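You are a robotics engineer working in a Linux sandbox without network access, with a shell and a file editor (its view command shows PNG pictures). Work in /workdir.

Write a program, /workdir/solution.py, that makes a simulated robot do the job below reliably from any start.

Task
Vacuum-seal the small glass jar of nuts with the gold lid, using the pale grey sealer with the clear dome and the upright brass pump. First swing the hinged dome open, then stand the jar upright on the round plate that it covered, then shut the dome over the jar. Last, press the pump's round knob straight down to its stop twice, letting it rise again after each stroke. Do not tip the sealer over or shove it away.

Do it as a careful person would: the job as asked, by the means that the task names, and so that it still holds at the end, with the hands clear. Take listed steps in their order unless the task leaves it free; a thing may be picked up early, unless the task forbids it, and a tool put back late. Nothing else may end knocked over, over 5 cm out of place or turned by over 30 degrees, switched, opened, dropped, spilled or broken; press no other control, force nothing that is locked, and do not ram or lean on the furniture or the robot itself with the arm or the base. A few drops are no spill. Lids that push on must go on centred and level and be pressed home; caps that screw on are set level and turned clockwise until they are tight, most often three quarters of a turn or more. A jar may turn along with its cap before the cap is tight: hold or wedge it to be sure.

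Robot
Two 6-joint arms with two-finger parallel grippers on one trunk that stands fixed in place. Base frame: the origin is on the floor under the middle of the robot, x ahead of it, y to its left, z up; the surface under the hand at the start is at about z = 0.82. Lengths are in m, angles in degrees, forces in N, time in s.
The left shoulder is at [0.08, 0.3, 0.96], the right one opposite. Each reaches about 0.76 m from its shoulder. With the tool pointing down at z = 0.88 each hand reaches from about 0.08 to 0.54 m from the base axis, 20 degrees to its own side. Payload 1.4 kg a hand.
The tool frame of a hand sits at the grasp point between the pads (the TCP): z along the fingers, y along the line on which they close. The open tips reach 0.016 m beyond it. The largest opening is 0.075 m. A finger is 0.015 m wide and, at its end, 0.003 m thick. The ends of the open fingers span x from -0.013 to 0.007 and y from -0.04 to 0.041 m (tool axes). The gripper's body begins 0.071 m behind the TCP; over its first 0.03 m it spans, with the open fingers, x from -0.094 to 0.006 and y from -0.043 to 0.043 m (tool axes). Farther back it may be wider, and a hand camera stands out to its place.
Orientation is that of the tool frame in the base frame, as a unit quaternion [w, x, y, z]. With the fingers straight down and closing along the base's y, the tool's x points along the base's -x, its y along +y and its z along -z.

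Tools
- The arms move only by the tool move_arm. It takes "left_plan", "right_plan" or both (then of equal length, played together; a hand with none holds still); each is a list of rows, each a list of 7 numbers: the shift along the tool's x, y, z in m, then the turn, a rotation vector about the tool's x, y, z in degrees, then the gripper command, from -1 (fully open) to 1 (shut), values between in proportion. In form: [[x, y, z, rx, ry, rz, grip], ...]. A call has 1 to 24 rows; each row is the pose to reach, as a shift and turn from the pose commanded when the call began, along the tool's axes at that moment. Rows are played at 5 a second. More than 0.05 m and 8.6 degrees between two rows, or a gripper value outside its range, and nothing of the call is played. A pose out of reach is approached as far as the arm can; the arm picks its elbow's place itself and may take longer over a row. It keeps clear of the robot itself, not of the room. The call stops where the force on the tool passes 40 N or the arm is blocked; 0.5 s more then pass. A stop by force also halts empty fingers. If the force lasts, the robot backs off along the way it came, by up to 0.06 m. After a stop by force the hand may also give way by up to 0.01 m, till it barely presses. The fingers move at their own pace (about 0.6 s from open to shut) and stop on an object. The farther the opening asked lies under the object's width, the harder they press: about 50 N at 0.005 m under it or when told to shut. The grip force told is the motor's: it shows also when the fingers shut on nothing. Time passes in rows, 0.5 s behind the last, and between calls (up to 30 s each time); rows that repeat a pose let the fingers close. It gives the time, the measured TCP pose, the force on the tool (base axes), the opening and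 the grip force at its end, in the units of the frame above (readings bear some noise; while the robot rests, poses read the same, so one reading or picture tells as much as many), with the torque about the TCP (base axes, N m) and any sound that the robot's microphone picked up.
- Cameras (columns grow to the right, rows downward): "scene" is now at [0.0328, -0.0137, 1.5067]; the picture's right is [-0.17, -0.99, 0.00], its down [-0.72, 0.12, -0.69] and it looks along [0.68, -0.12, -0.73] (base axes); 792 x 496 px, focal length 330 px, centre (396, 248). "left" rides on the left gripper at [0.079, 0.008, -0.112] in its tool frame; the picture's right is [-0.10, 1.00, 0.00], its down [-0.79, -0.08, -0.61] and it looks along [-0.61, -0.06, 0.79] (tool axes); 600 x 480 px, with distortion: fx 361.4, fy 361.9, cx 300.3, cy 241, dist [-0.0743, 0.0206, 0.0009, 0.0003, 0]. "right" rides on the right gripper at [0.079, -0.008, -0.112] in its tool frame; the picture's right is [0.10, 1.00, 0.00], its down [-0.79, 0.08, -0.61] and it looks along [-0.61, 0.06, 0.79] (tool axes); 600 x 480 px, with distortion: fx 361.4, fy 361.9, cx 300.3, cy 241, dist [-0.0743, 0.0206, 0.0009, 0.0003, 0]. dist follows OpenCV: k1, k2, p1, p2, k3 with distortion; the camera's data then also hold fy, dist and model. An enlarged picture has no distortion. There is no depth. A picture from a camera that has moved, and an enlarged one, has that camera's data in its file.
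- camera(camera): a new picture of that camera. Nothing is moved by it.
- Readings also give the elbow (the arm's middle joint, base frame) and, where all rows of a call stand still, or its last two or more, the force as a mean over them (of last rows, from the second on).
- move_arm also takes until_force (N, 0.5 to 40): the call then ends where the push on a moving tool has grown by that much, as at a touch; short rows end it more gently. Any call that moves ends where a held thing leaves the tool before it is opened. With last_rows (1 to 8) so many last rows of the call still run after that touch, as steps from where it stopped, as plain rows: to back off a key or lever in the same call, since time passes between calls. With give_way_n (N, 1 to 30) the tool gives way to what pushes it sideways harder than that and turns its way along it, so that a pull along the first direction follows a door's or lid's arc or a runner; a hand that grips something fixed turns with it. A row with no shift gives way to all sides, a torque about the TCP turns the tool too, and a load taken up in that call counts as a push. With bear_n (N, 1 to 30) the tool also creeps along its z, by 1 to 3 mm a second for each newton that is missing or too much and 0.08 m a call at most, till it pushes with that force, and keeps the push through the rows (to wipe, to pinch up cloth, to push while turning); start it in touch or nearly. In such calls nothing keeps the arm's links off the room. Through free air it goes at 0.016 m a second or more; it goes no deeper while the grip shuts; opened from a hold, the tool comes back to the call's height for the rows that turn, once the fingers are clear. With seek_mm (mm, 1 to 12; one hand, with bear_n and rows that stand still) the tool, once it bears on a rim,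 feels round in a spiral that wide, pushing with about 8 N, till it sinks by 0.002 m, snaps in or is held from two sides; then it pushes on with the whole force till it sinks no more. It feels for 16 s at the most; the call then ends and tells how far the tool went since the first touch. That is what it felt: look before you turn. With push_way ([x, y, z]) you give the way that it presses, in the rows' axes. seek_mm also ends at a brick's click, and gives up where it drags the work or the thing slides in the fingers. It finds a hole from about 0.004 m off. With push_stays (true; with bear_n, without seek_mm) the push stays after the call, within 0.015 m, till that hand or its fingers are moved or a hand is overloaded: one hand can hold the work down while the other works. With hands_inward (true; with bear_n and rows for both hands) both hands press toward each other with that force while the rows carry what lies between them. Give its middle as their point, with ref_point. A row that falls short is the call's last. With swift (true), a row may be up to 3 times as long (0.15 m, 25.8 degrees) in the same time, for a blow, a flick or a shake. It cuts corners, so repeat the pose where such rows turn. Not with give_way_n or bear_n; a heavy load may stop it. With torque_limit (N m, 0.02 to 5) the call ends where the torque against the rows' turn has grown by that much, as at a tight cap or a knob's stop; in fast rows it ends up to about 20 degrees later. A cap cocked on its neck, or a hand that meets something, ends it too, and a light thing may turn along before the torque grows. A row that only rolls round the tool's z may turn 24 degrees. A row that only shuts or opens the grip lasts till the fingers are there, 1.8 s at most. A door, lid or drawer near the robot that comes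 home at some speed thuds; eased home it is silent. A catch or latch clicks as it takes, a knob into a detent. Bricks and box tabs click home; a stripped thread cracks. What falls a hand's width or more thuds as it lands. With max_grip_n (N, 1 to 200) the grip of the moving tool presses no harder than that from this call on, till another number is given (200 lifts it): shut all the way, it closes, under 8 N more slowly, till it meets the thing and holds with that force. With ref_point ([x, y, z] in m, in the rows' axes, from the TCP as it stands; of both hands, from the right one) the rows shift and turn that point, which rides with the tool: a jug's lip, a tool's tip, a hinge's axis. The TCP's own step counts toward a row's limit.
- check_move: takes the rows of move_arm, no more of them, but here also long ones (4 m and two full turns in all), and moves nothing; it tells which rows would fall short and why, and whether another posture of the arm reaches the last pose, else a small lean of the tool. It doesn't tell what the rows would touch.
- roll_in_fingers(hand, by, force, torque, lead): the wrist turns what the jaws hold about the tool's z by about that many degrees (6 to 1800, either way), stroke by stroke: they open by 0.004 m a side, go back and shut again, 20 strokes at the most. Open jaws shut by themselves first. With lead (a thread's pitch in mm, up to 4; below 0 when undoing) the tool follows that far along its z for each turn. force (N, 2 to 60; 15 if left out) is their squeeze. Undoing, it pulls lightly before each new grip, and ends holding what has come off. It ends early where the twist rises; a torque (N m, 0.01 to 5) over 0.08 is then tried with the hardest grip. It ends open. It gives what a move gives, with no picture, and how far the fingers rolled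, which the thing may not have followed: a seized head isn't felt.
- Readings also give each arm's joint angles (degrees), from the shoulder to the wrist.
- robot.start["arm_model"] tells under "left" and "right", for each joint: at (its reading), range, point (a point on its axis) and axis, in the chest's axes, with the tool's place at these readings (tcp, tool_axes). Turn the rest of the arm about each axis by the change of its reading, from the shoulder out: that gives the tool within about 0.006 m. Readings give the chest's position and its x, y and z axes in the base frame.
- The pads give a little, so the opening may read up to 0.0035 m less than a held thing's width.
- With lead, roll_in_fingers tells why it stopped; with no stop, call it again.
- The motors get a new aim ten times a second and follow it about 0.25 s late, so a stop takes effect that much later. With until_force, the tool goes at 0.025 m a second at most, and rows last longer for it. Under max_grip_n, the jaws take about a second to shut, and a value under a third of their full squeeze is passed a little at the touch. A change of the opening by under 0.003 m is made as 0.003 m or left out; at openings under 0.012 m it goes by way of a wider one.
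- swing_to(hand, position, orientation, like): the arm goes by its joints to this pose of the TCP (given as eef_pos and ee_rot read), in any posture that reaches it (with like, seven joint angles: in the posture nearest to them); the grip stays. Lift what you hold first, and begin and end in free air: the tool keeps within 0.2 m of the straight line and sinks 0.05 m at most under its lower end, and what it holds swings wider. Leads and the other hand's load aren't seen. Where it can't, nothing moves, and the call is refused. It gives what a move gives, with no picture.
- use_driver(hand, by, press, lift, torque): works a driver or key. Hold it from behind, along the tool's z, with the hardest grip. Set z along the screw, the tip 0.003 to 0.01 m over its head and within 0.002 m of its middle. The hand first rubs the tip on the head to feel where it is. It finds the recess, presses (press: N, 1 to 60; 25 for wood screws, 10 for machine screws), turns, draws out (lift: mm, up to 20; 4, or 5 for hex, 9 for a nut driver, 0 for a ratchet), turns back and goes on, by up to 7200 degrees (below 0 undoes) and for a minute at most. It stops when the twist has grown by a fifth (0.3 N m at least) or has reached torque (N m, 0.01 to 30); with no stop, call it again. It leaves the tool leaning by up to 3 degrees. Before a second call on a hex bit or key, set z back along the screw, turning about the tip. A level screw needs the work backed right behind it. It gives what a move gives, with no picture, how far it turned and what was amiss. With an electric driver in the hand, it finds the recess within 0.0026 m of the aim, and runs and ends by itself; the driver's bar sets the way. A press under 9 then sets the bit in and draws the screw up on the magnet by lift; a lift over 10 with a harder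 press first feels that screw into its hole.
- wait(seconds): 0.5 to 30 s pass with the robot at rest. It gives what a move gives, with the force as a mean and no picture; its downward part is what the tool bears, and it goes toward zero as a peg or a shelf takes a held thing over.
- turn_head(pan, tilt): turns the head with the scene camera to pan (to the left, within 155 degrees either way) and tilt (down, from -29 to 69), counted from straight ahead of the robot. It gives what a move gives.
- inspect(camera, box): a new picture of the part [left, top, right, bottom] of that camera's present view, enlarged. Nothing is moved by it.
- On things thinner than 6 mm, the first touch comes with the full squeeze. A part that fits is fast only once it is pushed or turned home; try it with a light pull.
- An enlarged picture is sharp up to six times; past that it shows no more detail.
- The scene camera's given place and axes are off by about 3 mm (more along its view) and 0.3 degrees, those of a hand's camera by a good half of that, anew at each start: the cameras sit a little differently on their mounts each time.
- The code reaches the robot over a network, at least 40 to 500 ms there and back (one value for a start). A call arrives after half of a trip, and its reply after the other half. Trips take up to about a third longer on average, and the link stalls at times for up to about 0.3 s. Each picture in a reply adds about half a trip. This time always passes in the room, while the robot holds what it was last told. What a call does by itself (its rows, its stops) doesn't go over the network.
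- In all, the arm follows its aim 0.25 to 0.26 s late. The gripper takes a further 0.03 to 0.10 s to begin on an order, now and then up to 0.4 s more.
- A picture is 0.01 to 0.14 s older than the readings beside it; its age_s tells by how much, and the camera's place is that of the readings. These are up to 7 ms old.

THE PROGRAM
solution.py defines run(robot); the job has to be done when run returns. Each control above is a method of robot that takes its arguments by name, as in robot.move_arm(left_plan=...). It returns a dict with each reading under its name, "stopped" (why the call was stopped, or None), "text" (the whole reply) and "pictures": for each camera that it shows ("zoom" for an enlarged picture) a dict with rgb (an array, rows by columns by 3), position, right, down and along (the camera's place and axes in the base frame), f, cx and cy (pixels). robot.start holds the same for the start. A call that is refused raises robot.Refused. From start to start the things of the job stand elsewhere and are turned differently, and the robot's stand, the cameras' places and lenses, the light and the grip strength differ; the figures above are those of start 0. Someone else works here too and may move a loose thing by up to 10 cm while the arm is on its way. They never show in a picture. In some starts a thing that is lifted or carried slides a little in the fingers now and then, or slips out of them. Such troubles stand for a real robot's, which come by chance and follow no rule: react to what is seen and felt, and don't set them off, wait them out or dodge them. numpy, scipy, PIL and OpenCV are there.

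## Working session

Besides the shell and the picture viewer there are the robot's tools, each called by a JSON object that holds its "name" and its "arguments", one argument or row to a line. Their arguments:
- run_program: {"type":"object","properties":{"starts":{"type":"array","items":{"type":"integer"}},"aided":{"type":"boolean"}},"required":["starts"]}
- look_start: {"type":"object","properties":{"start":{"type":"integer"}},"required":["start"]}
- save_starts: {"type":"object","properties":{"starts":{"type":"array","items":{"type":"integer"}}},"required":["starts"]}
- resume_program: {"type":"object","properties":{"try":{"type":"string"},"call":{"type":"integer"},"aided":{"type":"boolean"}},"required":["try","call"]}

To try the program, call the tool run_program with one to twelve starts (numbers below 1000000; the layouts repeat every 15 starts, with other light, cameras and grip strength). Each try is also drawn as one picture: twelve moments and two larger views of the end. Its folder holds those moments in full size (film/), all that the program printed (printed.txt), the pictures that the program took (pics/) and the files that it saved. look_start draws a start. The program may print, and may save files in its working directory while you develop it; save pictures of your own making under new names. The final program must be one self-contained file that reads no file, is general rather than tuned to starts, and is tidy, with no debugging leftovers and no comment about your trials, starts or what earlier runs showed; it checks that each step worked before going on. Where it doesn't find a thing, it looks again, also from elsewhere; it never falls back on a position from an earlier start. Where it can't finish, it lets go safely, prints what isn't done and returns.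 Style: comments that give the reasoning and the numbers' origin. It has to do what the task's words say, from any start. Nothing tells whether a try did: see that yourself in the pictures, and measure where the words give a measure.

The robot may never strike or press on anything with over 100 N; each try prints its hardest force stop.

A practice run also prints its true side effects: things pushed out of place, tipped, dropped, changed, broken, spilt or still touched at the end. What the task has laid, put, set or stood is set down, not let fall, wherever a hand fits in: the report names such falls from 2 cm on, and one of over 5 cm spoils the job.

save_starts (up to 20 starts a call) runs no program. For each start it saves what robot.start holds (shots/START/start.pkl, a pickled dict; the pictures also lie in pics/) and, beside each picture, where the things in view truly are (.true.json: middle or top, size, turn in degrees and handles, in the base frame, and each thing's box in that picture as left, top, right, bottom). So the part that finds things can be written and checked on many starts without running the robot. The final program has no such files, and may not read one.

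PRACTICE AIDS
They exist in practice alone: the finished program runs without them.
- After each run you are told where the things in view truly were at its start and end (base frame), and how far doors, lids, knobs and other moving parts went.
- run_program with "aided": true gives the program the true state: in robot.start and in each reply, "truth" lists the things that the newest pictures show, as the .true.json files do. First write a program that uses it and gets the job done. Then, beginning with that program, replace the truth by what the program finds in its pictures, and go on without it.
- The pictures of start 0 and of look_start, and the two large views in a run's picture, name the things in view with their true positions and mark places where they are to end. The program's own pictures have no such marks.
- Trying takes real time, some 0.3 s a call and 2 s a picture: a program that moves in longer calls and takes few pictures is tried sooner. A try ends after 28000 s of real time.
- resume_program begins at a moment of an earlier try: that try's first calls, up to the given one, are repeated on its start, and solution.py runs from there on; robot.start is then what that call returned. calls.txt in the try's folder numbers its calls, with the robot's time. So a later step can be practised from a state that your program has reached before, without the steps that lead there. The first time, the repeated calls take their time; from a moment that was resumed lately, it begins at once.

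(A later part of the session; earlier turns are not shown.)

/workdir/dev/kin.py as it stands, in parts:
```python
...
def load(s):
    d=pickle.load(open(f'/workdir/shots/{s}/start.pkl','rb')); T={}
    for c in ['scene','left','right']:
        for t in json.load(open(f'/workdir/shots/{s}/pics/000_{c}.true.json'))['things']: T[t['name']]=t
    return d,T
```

```bash
cd /workdir; cat > dev/lib.py <<'E'
import numpy as np, pickle
from scipy.spatial.transform import Rotation as Rot
np.set_printoptions(precision=4,suppress=True,linewidth=200)
def rotm(a,t):
    K=np.array([[0,-a[2],a[1]],[a[2],0,-a[0]],[-a[1],a[0],0]])
    return np.eye(3)+np.sin(t)*K+(1-np.cos(t))*K@K
R0=np.array([[0,0,1],[0,1,0],[-1,0,0]],float)
def tool(yaw,pitch,roll=0):
    return Rot.from_euler('ZYX',[yaw,pitch,roll],degrees=True).as_matrix()@R0
def ypr(R): return Rot.from_matrix(R@R0.T).as_euler('ZYX',degrees=True)
def quat(R):
    q=Rot.from_matrix(R).as_quat(); return [float(q[3]),float(q[0]),float(q[1]),float(q[2])]
def unquat(q): return Rot.from_quat([q[1],q[2],q[3],q[0]]).as_matrix()
def proj(p,P):
    d=np.array(P)-p['position']; z=d@p['along']
    return p['cx']+p['f']*(d@p['right'])/z, p['cy']+p['f']*(d@p['down'])/z
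class Bot:
    def __init__(s,robot):
        s.robot=robot; s.r=dict(robot.start); s.log=[]; s.truth={}; s.n=0
        s.note('start',{},robot.start)
        s.cmd={h:s.pose(h) for h in('left','right')}; s.grip={'left':-1,'right':-1}
    def note(s,name,kw,r):
        s.r.update({k:v for k,v in r.items() if k!='pictures'})
        for t in r.get('truth',[]): s.truth[t['name']]=t
        e={k:v for k,v in r.items() if k not in('pictures',)}
        e['pictures']={c:{k:v for k,v in p.items() if k!='rgb'} for c,p in r.get('pictures',{}).items()}
        s.log.append((name,kw,e))
    def call(s,name,**kw):
        r=getattr(s.robot,name)(**kw); s.n+=1; s.note(name,kw,r); return r
    def save(s): pickle.dump(s.log,open('log.pkl','wb'))
    def pose(s,h): return np.array(s.r[h+'_eef_pos']),unquat(s.r[h+'_ee_rot'])
    def status(s,h,tag=''):
        p,R=s.pose(h); c=s.cmd[h]
        extra=[l for l in s.r['text'].split('\n') if not l.startswith(('left_','right_','chest','head','time','left joints','right joints'))]
        tb=s.truth.get('vacuum bell',{}); tp=s.truth.get('vacuum pump',{})
        print(f"#{s.n} {tag} t={s.r['time']} p={p} ypr={ypr(R).round(1)} err={((p-c[0])*1000).round(1)} {np.degrees(Rot.from_matrix(R@c[1].T).as_rotvec()).round(1)} F={s.r[h+'_wrist_force']} T={s.r[h+'_wrist_torque']} w={s.r[h+'_gripper_width']} g={s.r[h+'_finger_force']} dome={tb.get('now')} pump={tp.get('now')} stop={s.r['stopped']} {extra}")
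    def interp(s,a,b,step=0.04,ang=7):
        rv=Rot.from_matrix(b[1]@a[1].T).as_rotvec()
        n=int(max(1,np.ceil(np.linalg.norm(b[0]-a[0])/step),np.ceil(np.degrees(np.linalg.norm(rv))/ang)))
        return [(a[0]+(b[0]-a[0])*i/n,Rot.from_rotvec(rv*i/n).as_matrix()@a[1]) for i in range(1,n+1)]
    def go(s,h,way,grip=None,step=0.04,ang=7,hold=0,tag='',**kw):
        if grip is not None: s.grip[h]=grip
        path=[];a=s.cmd[h]
        for b in way:
            b=(np.array(b[0],float),b[1]); path+=s.interp(a,b,step,ang); a=b
        path+=[path[-1]]*hold
        while path:
            part,path=path[:24],path[24:]
            p0,Rr=s.cmd[h]
            rows=[[*map(float,Rr.T@(p-p0)),*map(float,np.degrees(Rot.from_matrix(Rr.T@R).as_rotvec())),s.grip[h]] for p,R in part]
            r=s.call('move_arm',**{h+'_plan':rows},**kw)
            s.cmd[h]=part[-1]
            s.status(h,tag)
            if r['stopped'] or 'out of reach' in r['text']:
                s.cmd[h]=s.pose(h); break
        return r
    def raise_arms(s):
        for h in('left','right'):
            p,R=s.cmd[h]; y=p[1]
            s.go(h,[(p+[-0.005,0,0.06],R),((min(p[0]-0.02,0.34),y,1.0),R),((0.28,y,1.06),tool(0,60))])
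    def zoom(s,cam,P,size,pic=None):
        pic=pic or s.call('camera',camera=cam)['pictures'][cam]
        u,v=proj(pic,P); H,W=pic['rgb'].shape[:2]; a=size/2; b=a*H/W
        u=np.clip(u,a,W-a); v=np.clip(v,b,H-b)
        return s.call('inspect',camera=cam,box=[int(u-a),int(v-b),int(u+a),int(v+b)])['pictures']['zoom']
E
cat > dev/e2.py <<'E'
def run(robot):
    B=Bot(robot)
    try:
        B.raise_arms()
        B.call('turn_head',pan=0,tilt=50)
        pic=B.call('camera',camera='scene')['pictures']['scene']
        pl=np.array(B.truth['vacuum bell']['pivot'])+[-0.088,0,-0.012]
        B.zoom('scene',pl+[-0.02,-0.04,0],140,pic)
        hd=pl+[-0.101,0,0.075]
        B.go('left',[((0.36,0.2,1.06),tool(-20,60)),(hd+[0.0,0.16,0.09],tool(-85,25))])
        B.go('left',[(hd+[0.0,0.14,0.05],tool(-85,15))])
        B.zoom('left',hd+[0.04,0,0],300)
        B.go('left',[(hd+[0.0,0.16,0.1],tool(-85,25)),(hd+[0.08,0.2,0.13],tool(-75,25))])
        B.call('camera',camera='left')
        B.go('left',[((0.36,0.2,1.08),tool(-20,50)),((0.28,0.3,1.06),tool(0,60))])
        B.go('right',[(hd+[-0.15,-0.05,0.1],tool(10,40))])
        B.call('camera',camera='right')
        B.go('right',[(hd+[-0.08,0,0.04],tool(0,25))])
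        B.call('camera',camera='right')
        B.go('right',[(hd+[-0.04,0,0.01],tool(0,25))])
        B.call('camera',camera='right')
        B.zoom('scene',hd+[-0.08,0,0],200)
    finally: B.save()
E
cat dev/lib.py dev/e2.py > solution.py
```

```text
(no output)
```

{"name": "run_program", "arguments": {
  "starts": [0],
  "aided": true
}}

```text
start 0: the program ran to its end; ended at 25 s after 20 calls; force stops 0; side effects: none; picture: runs/003_start0/film.png
truly, at the start (base frame, m): vacuum bell middle [0.582, -0.02, 0.925], turned to -0.0 degrees (shut 0.0, open 88.0); nut jar middle [0.434, 0.225, 0.864], turned -150.0 degrees; vacuum bell plate top [0.586, -0.02, 0.85], turned -90.0 degrees; vacuum pump middle [0.606, -0.145, 1.026], slid to -0.0 (shut 0.0, open 0.065); crown cap middle [0.419, -0.315, 0.823], turned 90.0 degrees; crown cap middle [0.409, -0.27, 0.823], turned 90.0 degrees; crown cap middle [0.418, -0.36, 0.823], turned 90.0 degrees; crown cap middle [0.417, -0.405, 0.823], turned 90.0 degrees; uncapped cider bottle middle [0.53, -0.285, 0.915], turned -90.0 degrees; candle mould middle [0.43, 0.35, 0.865], turned 90.0 degrees; uncapped cider bottle middle [0.53, -0.36, 0.915], turned -90.0 degrees; nut jar lid middle [0.434, 0.225, 0.905], turned -150.0 degrees; beeswax cake middle [0.42, 0.445, 0.831], turned 90.0 degrees; beeswax cake middle [0.42, 0.52, 0.831], turned 90.0 degrees; vent button middle [0.486, -0.02, 0.852], slid to -0.0 (shut 0.0, open 0.003); jar vacuum bell middle [0.576, -0.06, 0.89], turned -90.0 degrees
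truly, at the end (base frame, m): vacuum bell middle [0.582, -0.02, 0.925], turned to -0.0 degrees (shut 0.0, open 88.0); nut jar middle [0.434, 0.225, 0.864], turned -150.0 degrees; vacuum pump middle [0.606, -0.145, 1.026], slid to -0.0 (shut 0.0, open 0.065); vent button middle [0.486, -0.02, 0.852], slid to -0.0 (shut 0.0, open 0.003); jar vacuum bell middle [0.576, -0.06, 0.89], turned -90.0 degrees; nut jar lid middle [0.434, 0.225, 0.905], turned -150.0 degrees; press bench candle drawer middle [0.498, -0.033, 0.688], slid to 0.0 (shut 0.0, open 0.344); candle mould middle [0.43, 0.35, 0.865], turned 90.0 degrees; crown cap middle [0.409, -0.27, 0.823], turned 90.0 degrees; uncapped cider bottle middle [0.53, -0.285, 0.915], turned -90.0 degrees; beeswax cake middle [0.42, 0.445, 0.831], turned 90.0 degrees; crown cap middle [0.419, -0.315, 0.823], turned 90.0 degrees; uncapped cider bottle middle [0.53, -0.36, 0.915], turned -90.0 degrees; crown cap middle [0.418, -0.36, 0.823], turned 90.0 degrees; wax tap middle [0.637, 0.412, 1.003], turned to 0.0 degrees (shut 0.0, open 90.0); crown cap middle [0.417, -0.405, 0.823], turned 90.0 degrees
truly, parts that move: vacuum bell turns from 0 (shut) to 88 (open) degrees: -0 at the start, -0 to -0 on the way, -0 at the end; vacuum pump slides from 0 (shut) to 65 (open) mm: -0 at the start, -0 to -0 on the way, -0 at the end; vent button slides from 0 (shut) to 3 (open) mm: -0 at the start, -0 to -0 on the way, -0 at the end; press bench tool drawer slides from 0 (shut) to 344 (open) mm: 0 at the start, 0 to 0 on the way, 0 at the end; wax tap turns from 0 (shut) to 90 (open) degrees: 0 at the start, 0 to 0 on the way, 0 at the end; press bench candle drawer slides from 0 (shut) to 344 (open) mm: 0 at the start, 0 to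 0 on the way, 0 at the end; wax melter lid turns from 0 (shut) to 96 (open) degrees: -0 at the start, -0 to -0 on the way, -0 at the end
#1  t=2.5 p=[0.2813 0.297  1.0611] ypr=[-0.6 60.3 -0.3] err=[ 1.3 -0.7  1.1] [-0.1  0.3 -0.4] F=[0.3, 0.7, 1.6] T=[-0.05, -0.01, -0.04] w=0.075 g=0.1 dome=-0.0 pump=-0.0 stop=None []
#2  t=5.1 p=[ 0.279  -0.2982  1.0612] ypr=[ 0.4 60.3  0.4] err=[-1.  -0.3  1.2] [0.2 0.3 0.1] F=[0.7, 0.4, 2.2] T=[0.02, 0.06, 0.0] w=0.075 g=0.1 dome=-0.0 pump=-0.0 stop=None []
#6  t=11.0 p=[0.4819 0.1399 1.0149] ypr=[-84.9  25.6   0. ] err=[-3.1 -0.1 -0.1] [0.6 0.  0.1] F=[-9.8, -4.1, -3.3] T=[0.1, -0.02, 0.08] w=0.075 g=0.1 dome=-0.0 pump=-0.0 stop=None []
#7  t=12.2 p=[0.4877 0.1216 0.9768] ypr=[-84.6  15.5   0.6] err=[2.7 1.6 1.8] [ 0.6 -0.6  0.2] F=[-1.3, 0.0, 0.8] T=[0.11, 0.07, 0.1] w=0.075 g=0.1 dome=-0.0 pump=-0.0 stop=None []
#10  t=14.7 p=[0.562  0.176  1.0576] ypr=[-75.4  24.4   0.1] err=[-3.  -4.   2.6] [-0.6 -0.3 -0.5] F=[-9.1, -2.0, -3.6] T=[-0.06, -0.06, -0.05] w=0.075 g=0.0 dome=-0.0 pump=-0.0 stop=None []
#12  t=18.5 p=[0.2818 0.2986 1.061 ] ypr=[-0.1 59.4  0.1] err=[ 1.8 -1.4  1. ] [ 0.1 -0.6 -0.2] F=[-1.1, -0.6, -2.4] T=[0.01, -0.11, 0.06] w=0.075 g=0.0 dome=-0.0 pump=-0.0 stop=None []
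#13  t=20.4 p=[ 0.3289 -0.0733  1.0228] ypr=[10.1 40.8 -0.4] err=[-6.1 -3.3 -2.2] [-0.4  0.7  0.3] F=[-1.5, -4.0, -3.0] T=[-0.06, 0.06, 0.11] w=0.075 g=0.1 dome=-0.0 pump=-0.0 stop=None []
#15  t=22.2 p=[ 0.404  -0.0214  0.9693] ypr=[ 0.5 25.1  0.8] err=[-1.  -1.4  4.3] [0.7 0.1 0.2] F=[-0.5, -0.3, 2.1] T=[-0.05, 0.13, 0.05] w=0.075 g=0.1 dome=-0.0 pump=-0.0 stop=None []
#17  t=23.7 p=[ 0.4401 -0.0231  0.9363] ypr=[ 0.1 25.2 -0.1] err=[-4.9 -3.1  1.3] [-0.1  0.2  0.2] F=[-5.3, -3.6, 1.8] T=[-0.06, 0.08, -0.06] w=0.075 g=0.1 dome=-0.0 pump=-0.0 stop=None []
```

```bash
cd /workdir; ls runs/003_start0 runs/003_start0/pics; cat > dev/mont.py <<'E'
import sys
from PIL import Image, ImageDraw
def mont(files,out,cols=2,scale=1.0,rot=False):
    ims=[Image.open(f).convert('RGB') for f in files]
    ims=[i.resize((int(i.width*scale),int(i.height*scale)),Image.LANCZOS) for i in ims]
    w=max(i.width for i in ims);h=max(i.height for i in ims)
    M=Image.new('RGB',(w*cols,h*((len(ims)+cols-1)//cols)))
    for k,i in enumerate(ims):
        ImageDraw.Draw(i).text((3,3),'/'.join(files[k].split('/')[-3:]),fill=(0,255,0))
        M.paste(i,((k%cols)*w,(k//cols)*h))
    M.save(out)
if __name__=='__main__': mont(sys.argv[4:],sys.argv[1],int(sys.argv[2]),float(sys.argv[3]))
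E
P=runs/003_start0/pics; python3 dev/mont.py pics/a.png 2 1 $P/008_left.png $P/009_zoom.png $P/011_left.png $P/014_right.png $P/016_right.png $P/018_right.png
```

```text
runs/003_start0:
calls.txt
film
film.png
log.pkl
pics
printed.txt
solution.py

runs/003_start0/pics:
000_left.json
000_left.png
000_right.json
000_right.png
000_scene.json
000_scene.png
005_scene.json
005_scene.png
006_zoom.json
006_zoom.png
010_left.json
010_left.png
011_zoom.json
011_zoom.png
013_left.json
013_left.png
017_right.json
017_right.png
019_right.json
019_right.png
022_right.json
022_right.png
023_scene.json
023_scene.png
024_zoom.json
024_zoom.pngTraceback (most recent call last):
  File "/workdir/dev/mont.py", line 12, in <module>
    if __name__=='__main__': mont(sys.argv[4:],sys.argv[1],int(sys.argv[2]),float(sys.argv[3]))
                             ~~~~^^^^^^^^^^^^^^^^^^^^^^^^^^^^^^^^^^^^^^^^^^^^^^^^^^^^^^^^^^^^^^
  File "/workdir/dev/mont.py", line 4, in mont
    ims=[Image.open(f).convert('RGB') for f in files]
         ~~~~~~~~~~^^^
    fp = builtins.open(filename, "rb")
FileNotFoundError: [Errno 2] No such file or directory: 'runs/003_start0/pics/008_left.png'
```

View /workdir/pics/a.png

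```text
The path /workdir/pics/a.png does not exist. Please provide a valid path.
```

View /workdir/runs/003_start0/pics/020_zoom.png

```text
The path /workdir/runs/003_start0/pics/020_zoom.png does not exist. Please provide a valid path.
```

```bash
cd /workdir; P=runs/003_start0/pics; python3 dev/mont.py pics/a.png 2 1 $P/010_left.png $P/011_zoom.png $P/013_left.png $P/017_right.png $P/019_right.png $P/022_right.png; cat runs/003_start0/calls.txt | tr '\n' ';'
```

```text
1 2.5 s move_arm;2 5.1 s move_arm;3 6.5 s turn_head;4 6.8 s camera;5 7.2 s inspect;6 11.0 s move_arm;7 12.2 s move_arm;8 12.4 s camera;9 12.8 s inspect;10 14.7 s move_arm;11 15.0 s camera;12 18.5 s move_arm;13 20.4 s move_arm;14 20.7 s camera;15 22.2 s move_arm;16 22.5 s camera;17 23.7 s move_arm;18 24.0 s camera;19 24.4 s camera;20 24.8 s inspect;
```

View /workdir/pics/a.png

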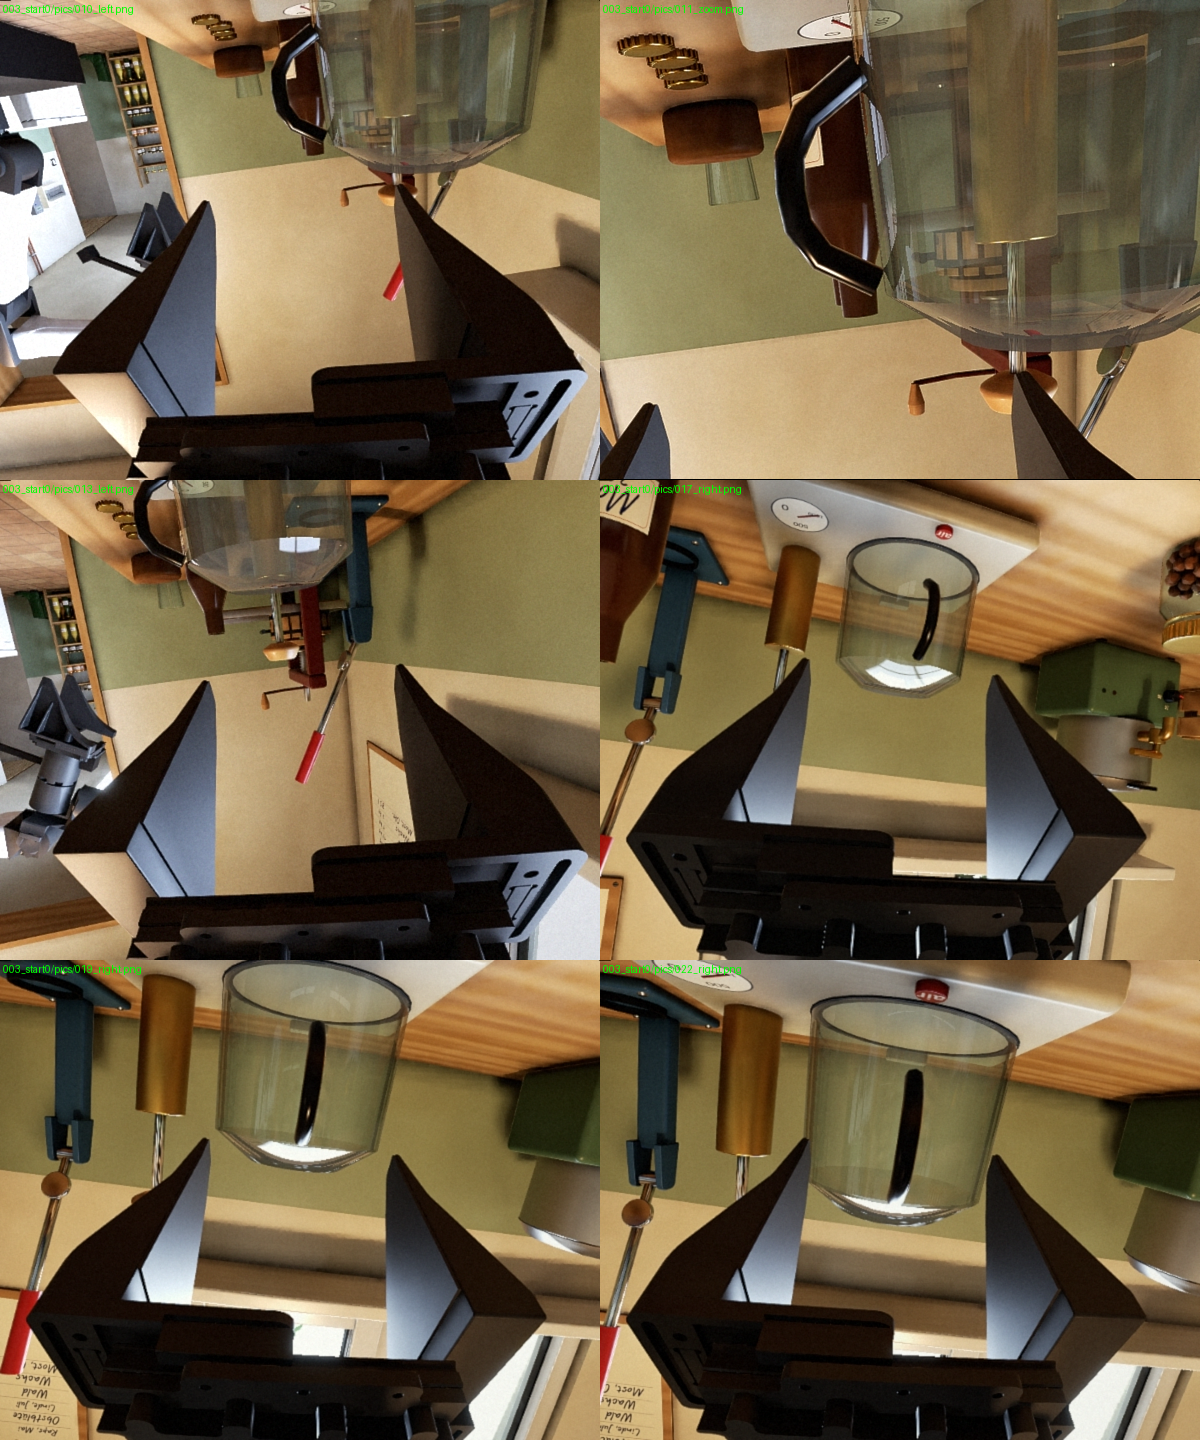

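View /workdir/runs/003_start0/pics/024_zoom.png

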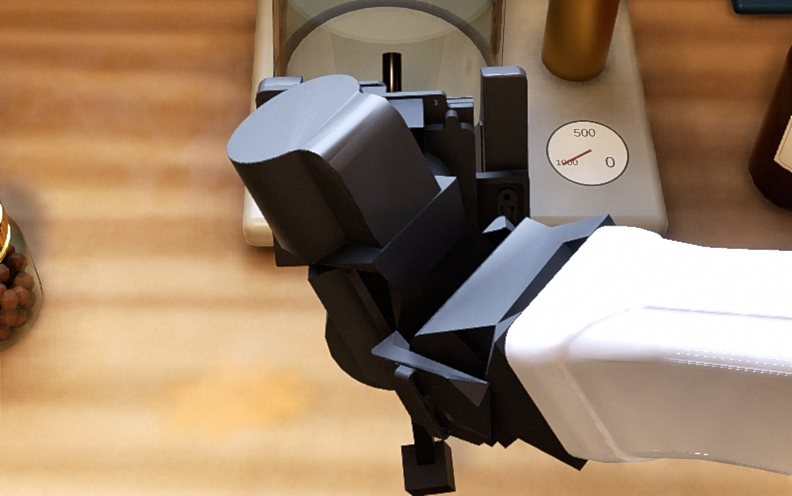

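```bash
cd /workdir; cat > dev/vis.py <<'E'
import numpy as np, json, cv2
from PIL import Image
def loadpic(f):
    p=json.load(open(f.replace('.png','.json')))
    p={k:(np.array(v,float) if isinstance(v,list) else v) for k,v in p.items()}
    p['rgb']=np.array(Image.open(f).convert('RGB')); return p
def project(p,P):
    d=np.asarray(P,float)-p['position']; z=d@p['along']; x=(d@p['right'])/z; y=(d@p['down'])/z
    if 'dist' in p:
        k1,k2,p1,p2,k3=p['dist']; r=x*x+y*y; g=1+k1*r+k2*r*r+k3*r**3
        x,y=x*g+2*p1*x*y+p2*(r+2*x*x), y*g+p1*(r+2*y*y)+2*p2*x*y
    return np.stack([p['cx']+p['f']*x,p['cy']+p.get('fy',p['f'])*y],-1)
def ortho(p,c,half,z,res):
    n=int(2*half/res); g=(np.arange(n)-n/2+0.5)*res
    X,Y=np.meshgrid(c[0]-g,c[1]-g,indexing='ij')
    uv=project(p,np.stack([X,Y,np.full_like(X,z)],-1)).astype(np.float32)
    return cv2.remap(p['rgb'],uv[...,0]-0.5,uv[...,1]-0.5,cv2.INTER_CUBIC)
E
cat > dev/t2.py <<'E'
from vis import *
p=loadpic('/workdir/runs/003_start0/pics/006_zoom.png')
c=np.array([0.586,-0.02])
o=ortho(p,c+[0,-0.04],0.16,0.85,0.0003)
n=o.shape[0]
for k in range(-16,17,2):
    v=int(n/2-(k*0.01)/0.0003); cv2.line(o,(0,v),(12,v),(0,255,0)); cv2.putText(o,str(k*10),(14,v+4),0,0.4,(0,255,0))
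for k in range(-20,13,2):
    u=int(n/2-(k*0.01+0.04)/0.0003); cv2.line(o,(u,0),(u,12),(0,255,0)); cv2.putText(o,str(k*10),(u-10,24),0,0.4,(0,255,0))
cv2.circle(o,(int(n/2-0.04/0.0003),n//2),3,(255,0,0))
Image.fromarray(o).save('/workdir/pics/a.png')
E
cd dev; python3 t2.py
```

```text
(no output)
```

View /workdir/pics/a.png

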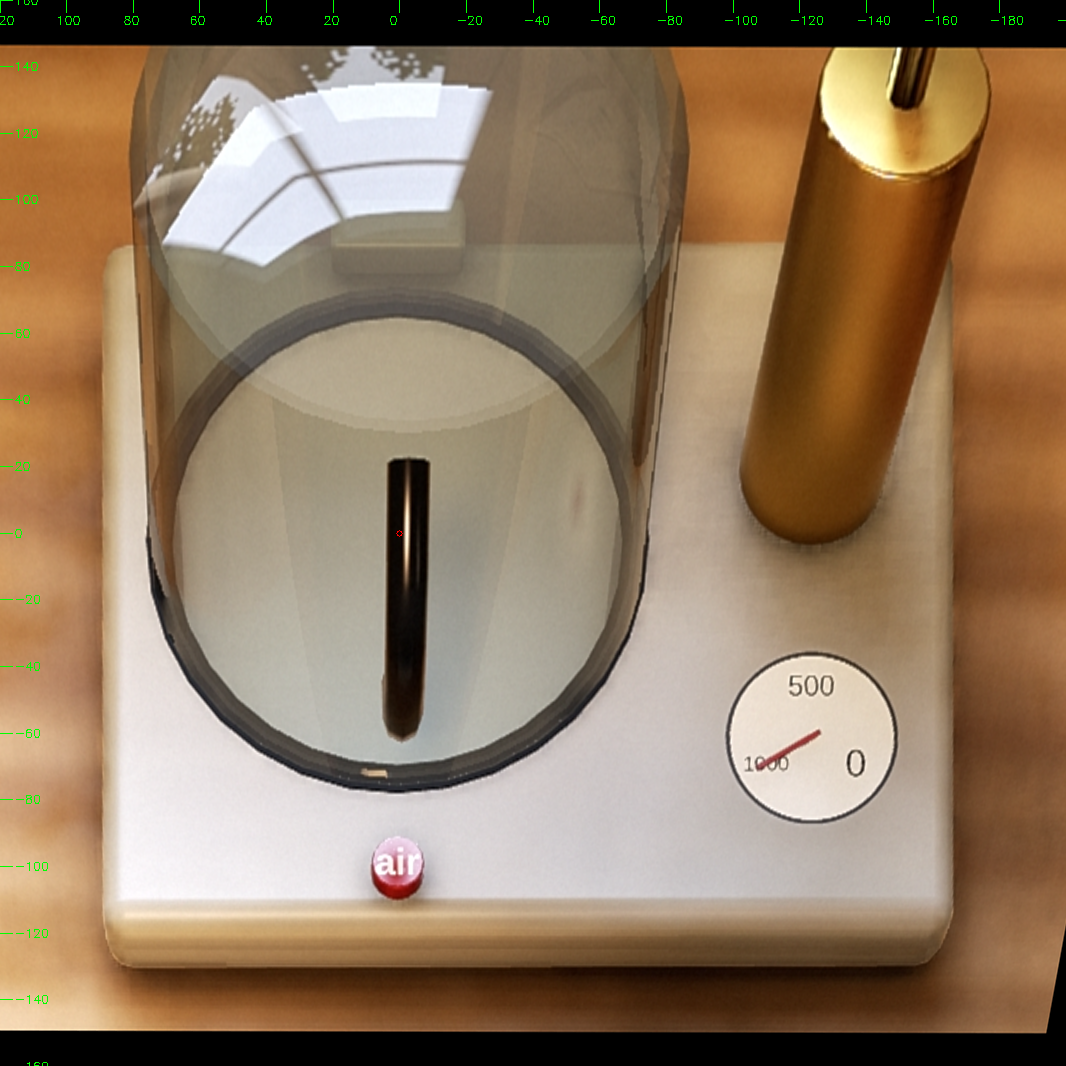

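```bash
cd /workdir; cat > dev/e3.py <<'E'
def run(robot):
    B=Bot(robot)
    try:
        B.raise_arms()
        B.call('turn_head',pan=0,tilt=50)
        pic=B.call('camera',camera='scene')['pictures']['scene']
        pv=np.array(B.truth['vacuum bell']['pivot']); pl=pv+[-0.088,0,-0.012]
        def H(a,loc=(-0.189,0,0.063)): return pv+Rot.from_euler('y',a,degrees=True).apply(loc)
        hd=H(0)
        B.go('right',[(hd+[-0.15,-0.05,0.1],tool(10,40)),(hd+[-0.06,0,0.025],tool(0,20))])
        B.call('camera',camera='right')
        B.go('right',[(hd+[0.003,0.002,0],tool(0,20))],step=0.015)
        B.call('camera',camera='right')
        B.go('right',[B.cmd['right']],grip=1,hold=6,max_grip_n=20,tag='close')
        B.call('camera',camera='right')
        a=0
        for b in [10,20,30]:
            B.go('right',[(H(t),tool(0,20-t*0.12)) for t in np.linspace(a,b,5)[1:]],hold=2,tag=f'open{b}'); a=b
            B.call('camera',camera='right'); print(B.truth['vacuum bell']['now'])
        B.go('right',[B.cmd['right']],grip=0,hold=6,tag='release')
        B.call('wait',seconds=2)
        B.call('camera',camera='right'); print(B.truth['vacuum bell']['now'])
        if B.truth['vacuum bell']['now']<20:
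            a=B.truth['vacuum bell']['now']
            B.go('right',[(H(t),tool(0,20-t*0.12)) for t in np.linspace(30,a,5)[1:]],hold=2)
        B.go('right',[B.cmd['right']],grip=1,hold=6,tag='close')
        for b in [45,60,70,80,88]:
            B.go('right',[(H(t),tool(0,20-t*0.15)) for t in np.linspace(a,b,7)[1:]],hold=2,tag=f'open{b}'); a=b
            B.call('camera',camera='right'); print(B.truth['vacuum bell']['now'],B.truth['vacuum bell']['pivot'])
        B.zoom('scene',pl+[0.05,0,0.1],200)
        B.go('right',[B.cmd['right']],grip=-0.3,hold=6,tag='release')
        B.call('wait',seconds=2)
        B.call('camera',camera='right'); print(B.truth['vacuum bell']['now'])
        p,R=B.cmd['right']
        B.go('right',[(p+[-0.1,0,0.02],R)])
        B.call('camera',camera='right')
        B.go('right',[(p+[-0.2,-0.02,0.04],tool(5,25))])
        B.call('camera',camera='right')
        B.go('right',[((0.28,-0.3,1.06),tool(0,60))],grip=-1)
        B.zoom('scene',pl+[0.05,-0.03,0.06],160)
    finally: B.save()
E
cat dev/lib.py dev/e3.py > solution.py
```

```text
(no output)
```

{"name": "run_program", "arguments": {
  "starts": [0],
  "aided": true
}}

```text
start 0: the program ran to its end; ended at 61 s after 42 calls; force stops 0; side effects: none; picture: runs/004_start0/film.png
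truly, at the start (base frame, m): vacuum bell middle [0.582, -0.02, 0.925], turned to -0.0 degrees (shut 0.0, open 88.0); nut jar middle [0.434, 0.225, 0.864], turned -150.0 degrees; vacuum bell plate top [0.586, -0.02, 0.85], turned -90.0 degrees; vacuum pump middle [0.606, -0.145, 1.026], slid to -0.0 (shut 0.0, open 0.065); crown cap middle [0.419, -0.315, 0.823], turned 90.0 degrees; crown cap middle [0.409, -0.27, 0.823], turned 90.0 degrees; crown cap middle [0.418, -0.36, 0.823], turned 90.0 degrees; crown cap middle [0.417, -0.405, 0.823], turned 90.0 degrees; uncapped cider bottle middle [0.53, -0.285, 0.915], turned -90.0 degrees; candle mould middle [0.43, 0.35, 0.865], turned 90.0 degrees; uncapped cider bottle middle [0.53, -0.36, 0.915], turned -90.0 degrees; nut jar lid middle [0.434, 0.225, 0.905], turned -150.0 degrees; beeswax cake middle [0.42, 0.445, 0.831], turned 90.0 degrees; beeswax cake middle [0.42, 0.52, 0.831], turned 90.0 degrees; vent button middle [0.486, -0.02, 0.852], slid to -0.0 (shut 0.0, open 0.003); jar vacuum bell middle [0.576, -0.06, 0.89], turned -90.0 degrees
truly, at the end (base frame, m): vacuum bell middle [0.72, -0.02, 0.964], turned to 80.3 degrees (shut 0.0, open 88.0); nut jar middle [0.434, 0.225, 0.864], turned -150.0 degrees; vacuum bell plate top [0.586, -0.02, 0.85], turned -90.0 degrees; vacuum pump middle [0.606, -0.145, 1.026], slid to -0.0 (shut 0.0, open 0.065); nut jar lid middle [0.434, 0.225, 0.905], turned -150.0 degrees; candle mould middle [0.43, 0.35, 0.865], turned 90.0 degrees; crown cap middle [0.409, -0.27, 0.823], turned 90.0 degrees; crown cap middle [0.419, -0.315, 0.823], turned 90.0 degrees; crown cap middle [0.418, -0.36, 0.823], turned 90.0 degrees; crown cap middle [0.417, -0.405, 0.823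], turned 90.0 degrees; uncapped cider bottle middle [0.53, -0.285, 0.915], turned -90.0 degrees; uncapped cider bottle middle [0.53, -0.36, 0.915], turned -90.0 degrees; beeswax cake middle [0.42, 0.445, 0.831], turned 90.0 degrees; beeswax cake middle [0.42, 0.52, 0.831], turned 90.0 degrees; apple pulp cake middle [0.42, -0.57, 0.845], turned 90.0 degrees; wax tap middle [0.637, 0.412, 1.003], turned to 0.0 degrees (shut 0.0, open 90.0)
truly, parts that move: vacuum bell turns from 0 (shut) to 88 (open) degrees: -0 at the start, -0 to 80.3 on the way, 80.3 at the end; vacuum pump slides from 0 (shut) to 65 (open) mm: -0 at the start, -0 to -0 on the way, -0 at the end; vent button slides from 0 (shut) to 3 (open) mm: -0 at the start, -0 to -0 on the way, -0 at the end; press bench tool drawer slides from 0 (shut) to 344 (open) mm: 0 at the start, 0 to 0 on the way, 0 at the end; wax tap turns from 0 (shut) to 90 (open) degrees: 0 at the start, 0 to 0 on the way, 0 at the end; press bench candle drawer slides from 0 (shut) to 344 (open) mm: 0 at the start, 0 to 0 on the way, 0 at the end; crown capper lever turns from 0 (shut) to 72 (open) degrees: 0 at the start, 0 to 0 on the way, 0 at the end
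5 pump=-0.0 stop=None []
9.5
#15 open30 t=25.1 p=[ 0.5311 -0.0218  0.9905] ypr=[-0.3 19.7 -0.1] err=[-10.7  -1.8 -20.6] [-0.1  3.3 -0.2] F=[-6.1, -3.8, -2.2] T=[0.54, 0.14, -0.15] w=0.0114 g=18.5 dome=22.2 pump=-0.0 stop=None []
22.2
#17 release t=27.8 p=[ 0.5377 -0.0195  1.0033] ypr=[ 0.4 17.2 -0.4] err=[-4.1  0.5 -7.8] [-0.3  0.8  0.5] F=[-2.3, -1.2, -0.8] T=[0.02, 0.07, 0.0] w=0.0374 g=0.1 dome=22.2 pump=-0.0 stop=None []
22.2
#20 close t=34.4 p=[ 0.5396 -0.0215  1.0065] ypr=[-0.1 16.8 -0.4] err=[-2.2 -1.5 -4.6] [-0.4  0.4 -0. ] F=[-2.3, -2.5, 0.0] T=[0.14, -0.06, 0.01] w=0.0108 g=24.1 dome=22.3 pump=-0.0 stop=None []
#21 open45 t=36.8 p=[ 0.5761 -0.0225  1.0319] ypr=[-0.8 15.4 -2.2] err=[-8.8 -2.5 -8.3] [-2.1  2.1 -0.2] F=[-8.6, -4.3, -1.2] T=[0.03, 0.09, 0.11] w=0.011 g=19.4 dome=34.9 pump=-0.0 stop=None []
34.9 [0.674, -0.02, 0.862]
#23 open60 t=39.5 p=[ 0.6267 -0.0232  1.05  ] ypr=[-0.2 13.2 -2.1] err=[-7.4 -3.2 -7.2] [-2.   2.2  0.3] F=[-7.8, -5.8, -1.0] T=[0.03, 0.13, 0.17] w=0.0112 g=20.9 dome=50.6 pump=-0.0 stop=None []
50.6 [0.674, -0.02, 0.862]
#25 open70 t=42.2 p=[ 0.661  -0.0232  1.0541] ypr=[-0.2 11.4 -1.6] err=[-7.6 -3.2 -7. ] [-1.6  1.9  0.1] F=[-8.8, -4.8, -0.5] T=[0.1, 0.18, 0.2] w=0.0116 g=21.8 dome=60.9 pump=-0.0 stop=None []
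60.9 [0.674, -0.02, 0.862]
#27 open80 t=44.9 p=[ 0.6987 -0.0222  1.0518] ypr=[-0.1 10.1 -1. ] err=[-4.5 -2.2 -7.3] [-1.   2.1  0.1] F=[-9.0, -5.5, -2.7] T=[0.2, 0.14, 0.18] w=0.0116 g=18.8 dome=72.1 pump=-0.0 stop=None []
72.1 [0.674, -0.02, 0.862]
#29 open88 t=47.7 p=[ 0.7275 -0.0211  1.0464] ypr=[ 0.1  8.6 -0.2] err=[-2.9 -1.1 -6.7] [-0.2  1.8  0.1] F=[-0.2, -0.5, 0.5] T=[0.12, 0.18, 0.13] w=0.0116 g=19.1 dome=80.2 pump=-0.0 stop=None []
80.2 [0.674, -0.02, 0.862]
#33 release t=51.2 p=[ 0.7294 -0.0203  1.0525] ypr=[ 0.2  7.2 -0.1] err=[-1.  -0.3 -0.6] [-0.1  0.4  0.2] F=[-1.2, -0.9, 0.1] T=[0.01, 0.01, 0.02] w=0.0486 g=0.0 dome=80.3 pump=-0.0 stop=None []
80.3
#36  t=55.6 p=[ 0.6329 -0.018   1.0746] ypr=[ 0.6  6.6 -0.2] err=[2.5 2.  1.5] [-0.2 -0.2  0.6] F=[6.7, 3.9, 0.4] T=[-0.08, -0.05, 0.06] w=0.0486 g=0.1 dome=80.3 pump=-0.0 stop=None []
#38  t=57.4 p=[ 0.5316 -0.0407  1.0831] ypr=[ 4.5 25.6 -1.1] err=[  1.2  -0.7 -10. ] [-1.   0.5 -0.1] F=[6.2, 3.1, 0.8] T=[0.03, -0.11, 0.07] w=0.0486 g=0.1 dome=80.3 pump=-0.0 stop=None []
#40  t=60.6 p=[ 0.284  -0.299   1.0614] ypr=[-0.8 59.3 -0.5] err=[4.  1.  1.4] [-0.3 -0.7 -0.3] F=[2.2, 0.6, 2.6] T=[-0.03, -0.05, -0.09] w=0.0746 g=0.1 dome=80.3 pump=-0.0 stop=None []
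```

```bash
cd /workdir; head -16 runs/004_start0/printed.txt | tail -14| cut -c1-260; P=runs/004_start0/pics; ls $P/*.png | tail -n +4 | xargs -n1 basename | tr '\n' ' '; python3 dev/mont.py pics/a.png 4 0.6 $(ls $P/*right.png | tail -n +2)
```

```text
#5  t=9.7 p=[ 0.4254 -0.0206  0.955 ] ypr=[ 0.4 19.9  0.8] err=[ 0.4 -0.6  5. ] [ 0.8 -0.   0.1] F=[-1.8, -2.3, 1.3] T=[-0.01, 0.01, -0.01] w=0.075 g=0.1 dome=-0.0 pump=-0.0 stop=None []
#7  t=11.8 p=[ 0.4846 -0.0202  0.9242] ypr=[-0.3 20.3 -0.3] err=[-3.4 -2.2 -0.8] [-0.3  0.3 -0.2] F=[-4.1, -3.3, 1.4] T=[-0.06, 0.05, -0.07] w=0.075 g=0.1 dome=-0.0 pump=-0.0 stop=None []
#9 close t=17.5 p=[ 0.4861 -0.0191  0.9254] ypr=[-0.5 20.   1.1] err=[-1.9 -1.1  0.4] [ 1.   0.  -0.8] F=[-4.3, -2.5, 0.6] T=[0.44, -0.01, 0.01] w=0.0116 g=18.7 dome=-0.0 pump=-0.0 stop=None []
#11 open10 t=19.8 p=[ 0.489  -0.0206  0.933 ] ypr=[-0.4 21.8  0. ] err=[ -9.8  -0.6 -23.9] [ 0.   3.  -0.4] F=[-2.5, -0.4, -4.8] T=[0.68, -0.03, -0.13] w=0.012 g=21.6 dome=2.0 pump=-0.0 stop=None []
2.0
#13 open20 t=22.2 p=[ 0.5026 -0.0214  0.9559] ypr=[-1.  22.2 -1.3] err=[-15.3  -1.4 -29.9] [-1.2  4.6 -0.6] F=[-6.1, -1.8, -3.1] T=[0.67, 0.08, -0.1] w=0.0124 g=19.2 dome=9.5 pump=-0.0 stop=None []
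9.5
#15 open30 t=25.1 p=[ 0.5311 -0.0218  0.9905] ypr=[-0.3 19.7 -0.1] err=[-10.7  -1.8 -20.6] [-0.1  3.3 -0.2] F=[-6.1, -3.8, -2.2] T=[0.54, 0.14, -0.15] w=0.0114 g=18.5 dome=22.2 pump=-0.0 stop=None []
22.2
#17 release t=27.8 p=[ 0.5377 -0.0195  1.0033] ypr=[ 0.4 17.2 -0.4] err=[-4.1  0.5 -7.8] [-0.3  0.8  0.5] F=[-2.3, -1.2, -0.8] T=[0.02, 0.07, 0.0] w=0.0374 g=0.1 dome=22.2 pump=-0.0 stop=None []
22.2
#20 close t=34.4 p=[ 0.5396 -0.0215  1.0065] ypr=[-0.1 16.8 -0.4] err=[-2.2 -1.5 -4.6] [-0.4  0.4 -0. ] F=[-2.3, -2.5, 0.0] T=[0.14, -0.06, 0.01] w=0.0108 g=24.1 dome=22.3 pump=-0.0 stop=None []
#21 open45 t=36.8 p=[ 0.5761 -0.0225  1.0319] ypr=[-0.8 15.4 -2.2] err=[-8.8 -2.5 -8.3] [-2.1  2.1 -0.2] F=[-8.6, -4.3, -1.2] T=[0.03, 0.09, 0.11] w=0.011 g=19.4 dome=34.9 pump=-0.0 stop=None []
34.9 [0.674, -0.02, 0.862]
005_scene.png 007_right.png 009_right.png 013_right.png 015_right.png 017_right.png 020_right.png 024_right.png 028_right.png 030_right.png 033_right.png 035_right.png 038_right.png 039_scene.png 040_zoom.png 044_right.png 046_right.png 048_right.png 051_scene.png 052_zoom.png 
```

View /workdir/pics/a.png

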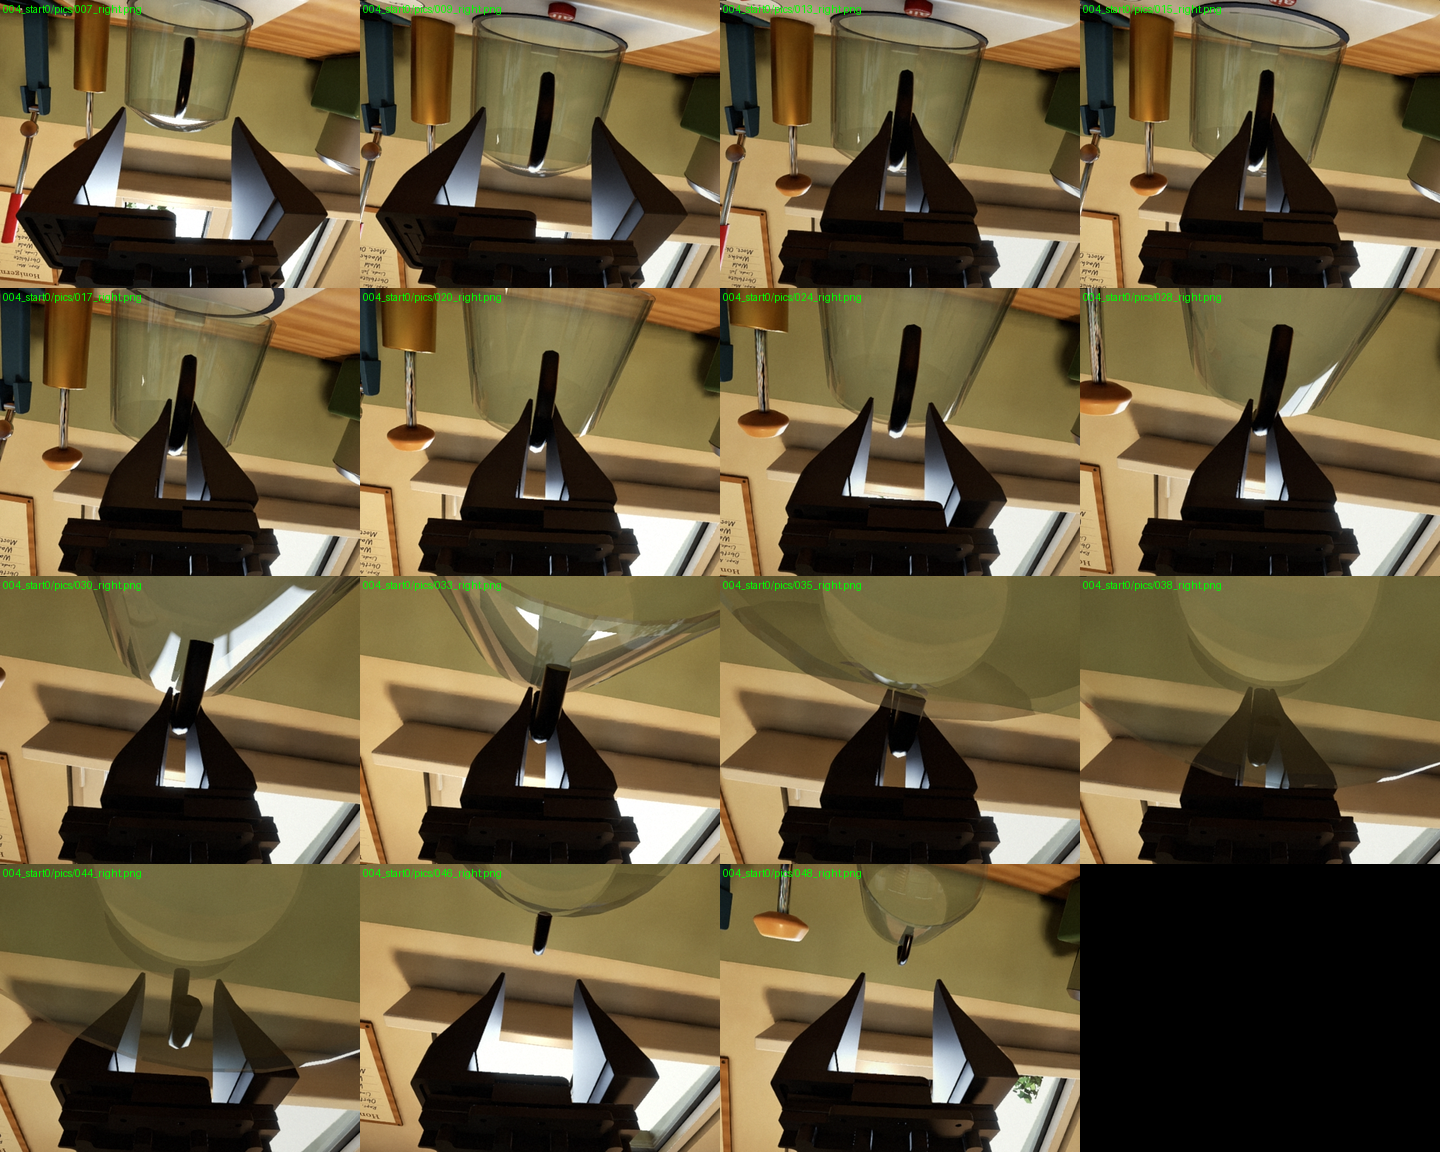

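```bash
cd /workdir; cat > dev/e4.py <<'E'
def run(robot):
    B=Bot(robot)
    try:
        B.call('camera',camera='scene')
        pv=np.array(B.truth['vacuum bell']['pivot']); pl=pv+[-0.088,0,-0.012]
        def H(a,loc=(-0.189,0,0.063)): return pv+Rot.from_euler('y',a,degrees=True).apply(loc)
        jar=np.array(B.truth['nut jar']['centre']); jar[2]=0.909
        br=lambda p,y:np.degrees(np.arctan2(p[1]-y,p[0]-0.06))
        R=tool(br(jar,0.3),30)
        B.go('left',[(jar-R[:,2]*0.12+[0,0,0.02],tool(br(jar,0.3),50))])
        B.call('camera',camera='left')
        B.go('left',[(jar-R[:,2]*0.06,R)])
        B.call('camera',camera='left')
        B.go('left',[(jar,R)],step=0.015)
        B.call('camera',camera='left')
        B.go('left',[B.cmd['left']],grip=1,hold=6,max_grip_n=30,tag='close')
        B.call('camera',camera='left')
        B.go('left',[(jar+[0,0,0.06],R)],step=0.015,hold=2,tag='lift')
        B.call('camera',camera='left'); print(B.truth['nut jar'],B.truth['nut jar lid'])
        B.zoom('scene',jar,120)
        g=pl+[0,0,0.089]; R2=tool(br(g,0.3),30)
        B.go('left',[(g+[-0.03,0.02,0.03],R2),(g+[0,0,0.03],R2)],step=0.02,hold=2,tag='over')
        B.call('camera',camera='left'); print(B.truth['nut jar'])
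        for dz in [0.02,0.01,0.0,-0.01]:
            B.go('left',[(g+[0,0,dz],R2)],step=0.005,hold=2,tag=f'down{dz}')
            B.call('camera',camera='left'); print(B.truth['nut jar'])
        B.go('left',[B.cmd['left']],grip=-1,hold=4,tag='release')
        B.go('left',[(g-R2[:,2]*0.07+[0,0,0.01],R2)],step=0.02)
        B.call('camera',camera='left'); print(B.truth['nut jar'],B.truth['nut jar lid'])
        B.go('left',[((0.28,0.3,1.06),tool(0,60))])
        B.zoom('scene',pl+[0.05,-0.03,0.06],160)
        a=B.truth['vacuum bell']['now']; loc=(-0.188,0,0.05)
        B.go('right',[((0.35,-0.1,1.1),tool(10,30)),(H(a,loc)+[-0.08,0,0.02],tool(0,12))],grip=-0.3)
        B.call('camera',camera='right')
        B.go('right',[(H(a,loc),tool(0,12))],step=0.015)
        B.go('right',[B.cmd['right']],grip=1,hold=6,max_grip_n=20,tag='close')
        for b in [60,30,10,0,-4,-8]:
            B.go('right',[(H(t,loc),tool(0,20-t*0.1)) for t in np.linspace(a,b,8)[1:]],hold=2,tag=f'shut{b}'); a=b
            B.call('camera',camera='right'); print(B.truth['vacuum bell']['now'])
        B.go('right',[(H(0,loc),tool(0,20))],hold=1)
        B.go('right',[B.cmd['right']],grip=-0.3,hold=4,tag='release')
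        B.go('right',[(H(0,loc)+[-0.06,0,0.03],tool(0,20)),(H(0,loc)+[-0.08,-0.08,0.2],tool(10,35))])
        kn=pl+[0.02,-0.125,0.216]; Rk=tool(br(kn,-0.3),35)
        tip=np.array([0.005,0,0.014])
        B.go('right',[(kn-Rk@tip+[-0.06,-0.015,0.03],Rk)],grip=1)
        B.call('camera',camera='right')
        B.go('right',[(kn-Rk@tip+[0,0,0.02],Rk)],hold=2)
        B.call('camera',camera='right')
        B.zoom('scene',kn,120)
        for dz in np.arange(0,-0.2,-0.02):
            p,Rm=B.pose('right'); off=(kn-Rk@tip-p)*[1,1,0]
            c=B.cmd['right']
            B.go('right',[(np.r_[c[0][:2]+off[:2],(kn-Rk@tip)[2]+dz],Rot.from_rotvec(0.7*Rot.from_matrix(Rk@Rm.T).as_rotvec()).as_matrix()@c[1])],step=0.01,hold=2,tag=f'pump{dz:.2f}')
            B.call('camera',camera='right'); print(B.truth['vacuum pump']['now'],B.r['right_joint angles'])
            if B.truth['vacuum pump']['now']>0.0645 or B.r['stopped']: break
        B.zoom('scene',kn+[0,0,-0.1],160)
        B.go('right',[(kn-Rk@tip+[0,0,0.03],Rk)],step=0.015,hold=2)
        B.call('camera',camera='right'); print(B.truth['vacuum pump']['now'])
        B.go('right',[((0.28,-0.3,1.1),tool(0,45))])
        B.zoom('scene',pl+[0.0,-0.05,0.06],160)
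    finally: B.save()
E
cat dev/lib.py dev/e4.py > solution.py
```

```text
(no output)
```

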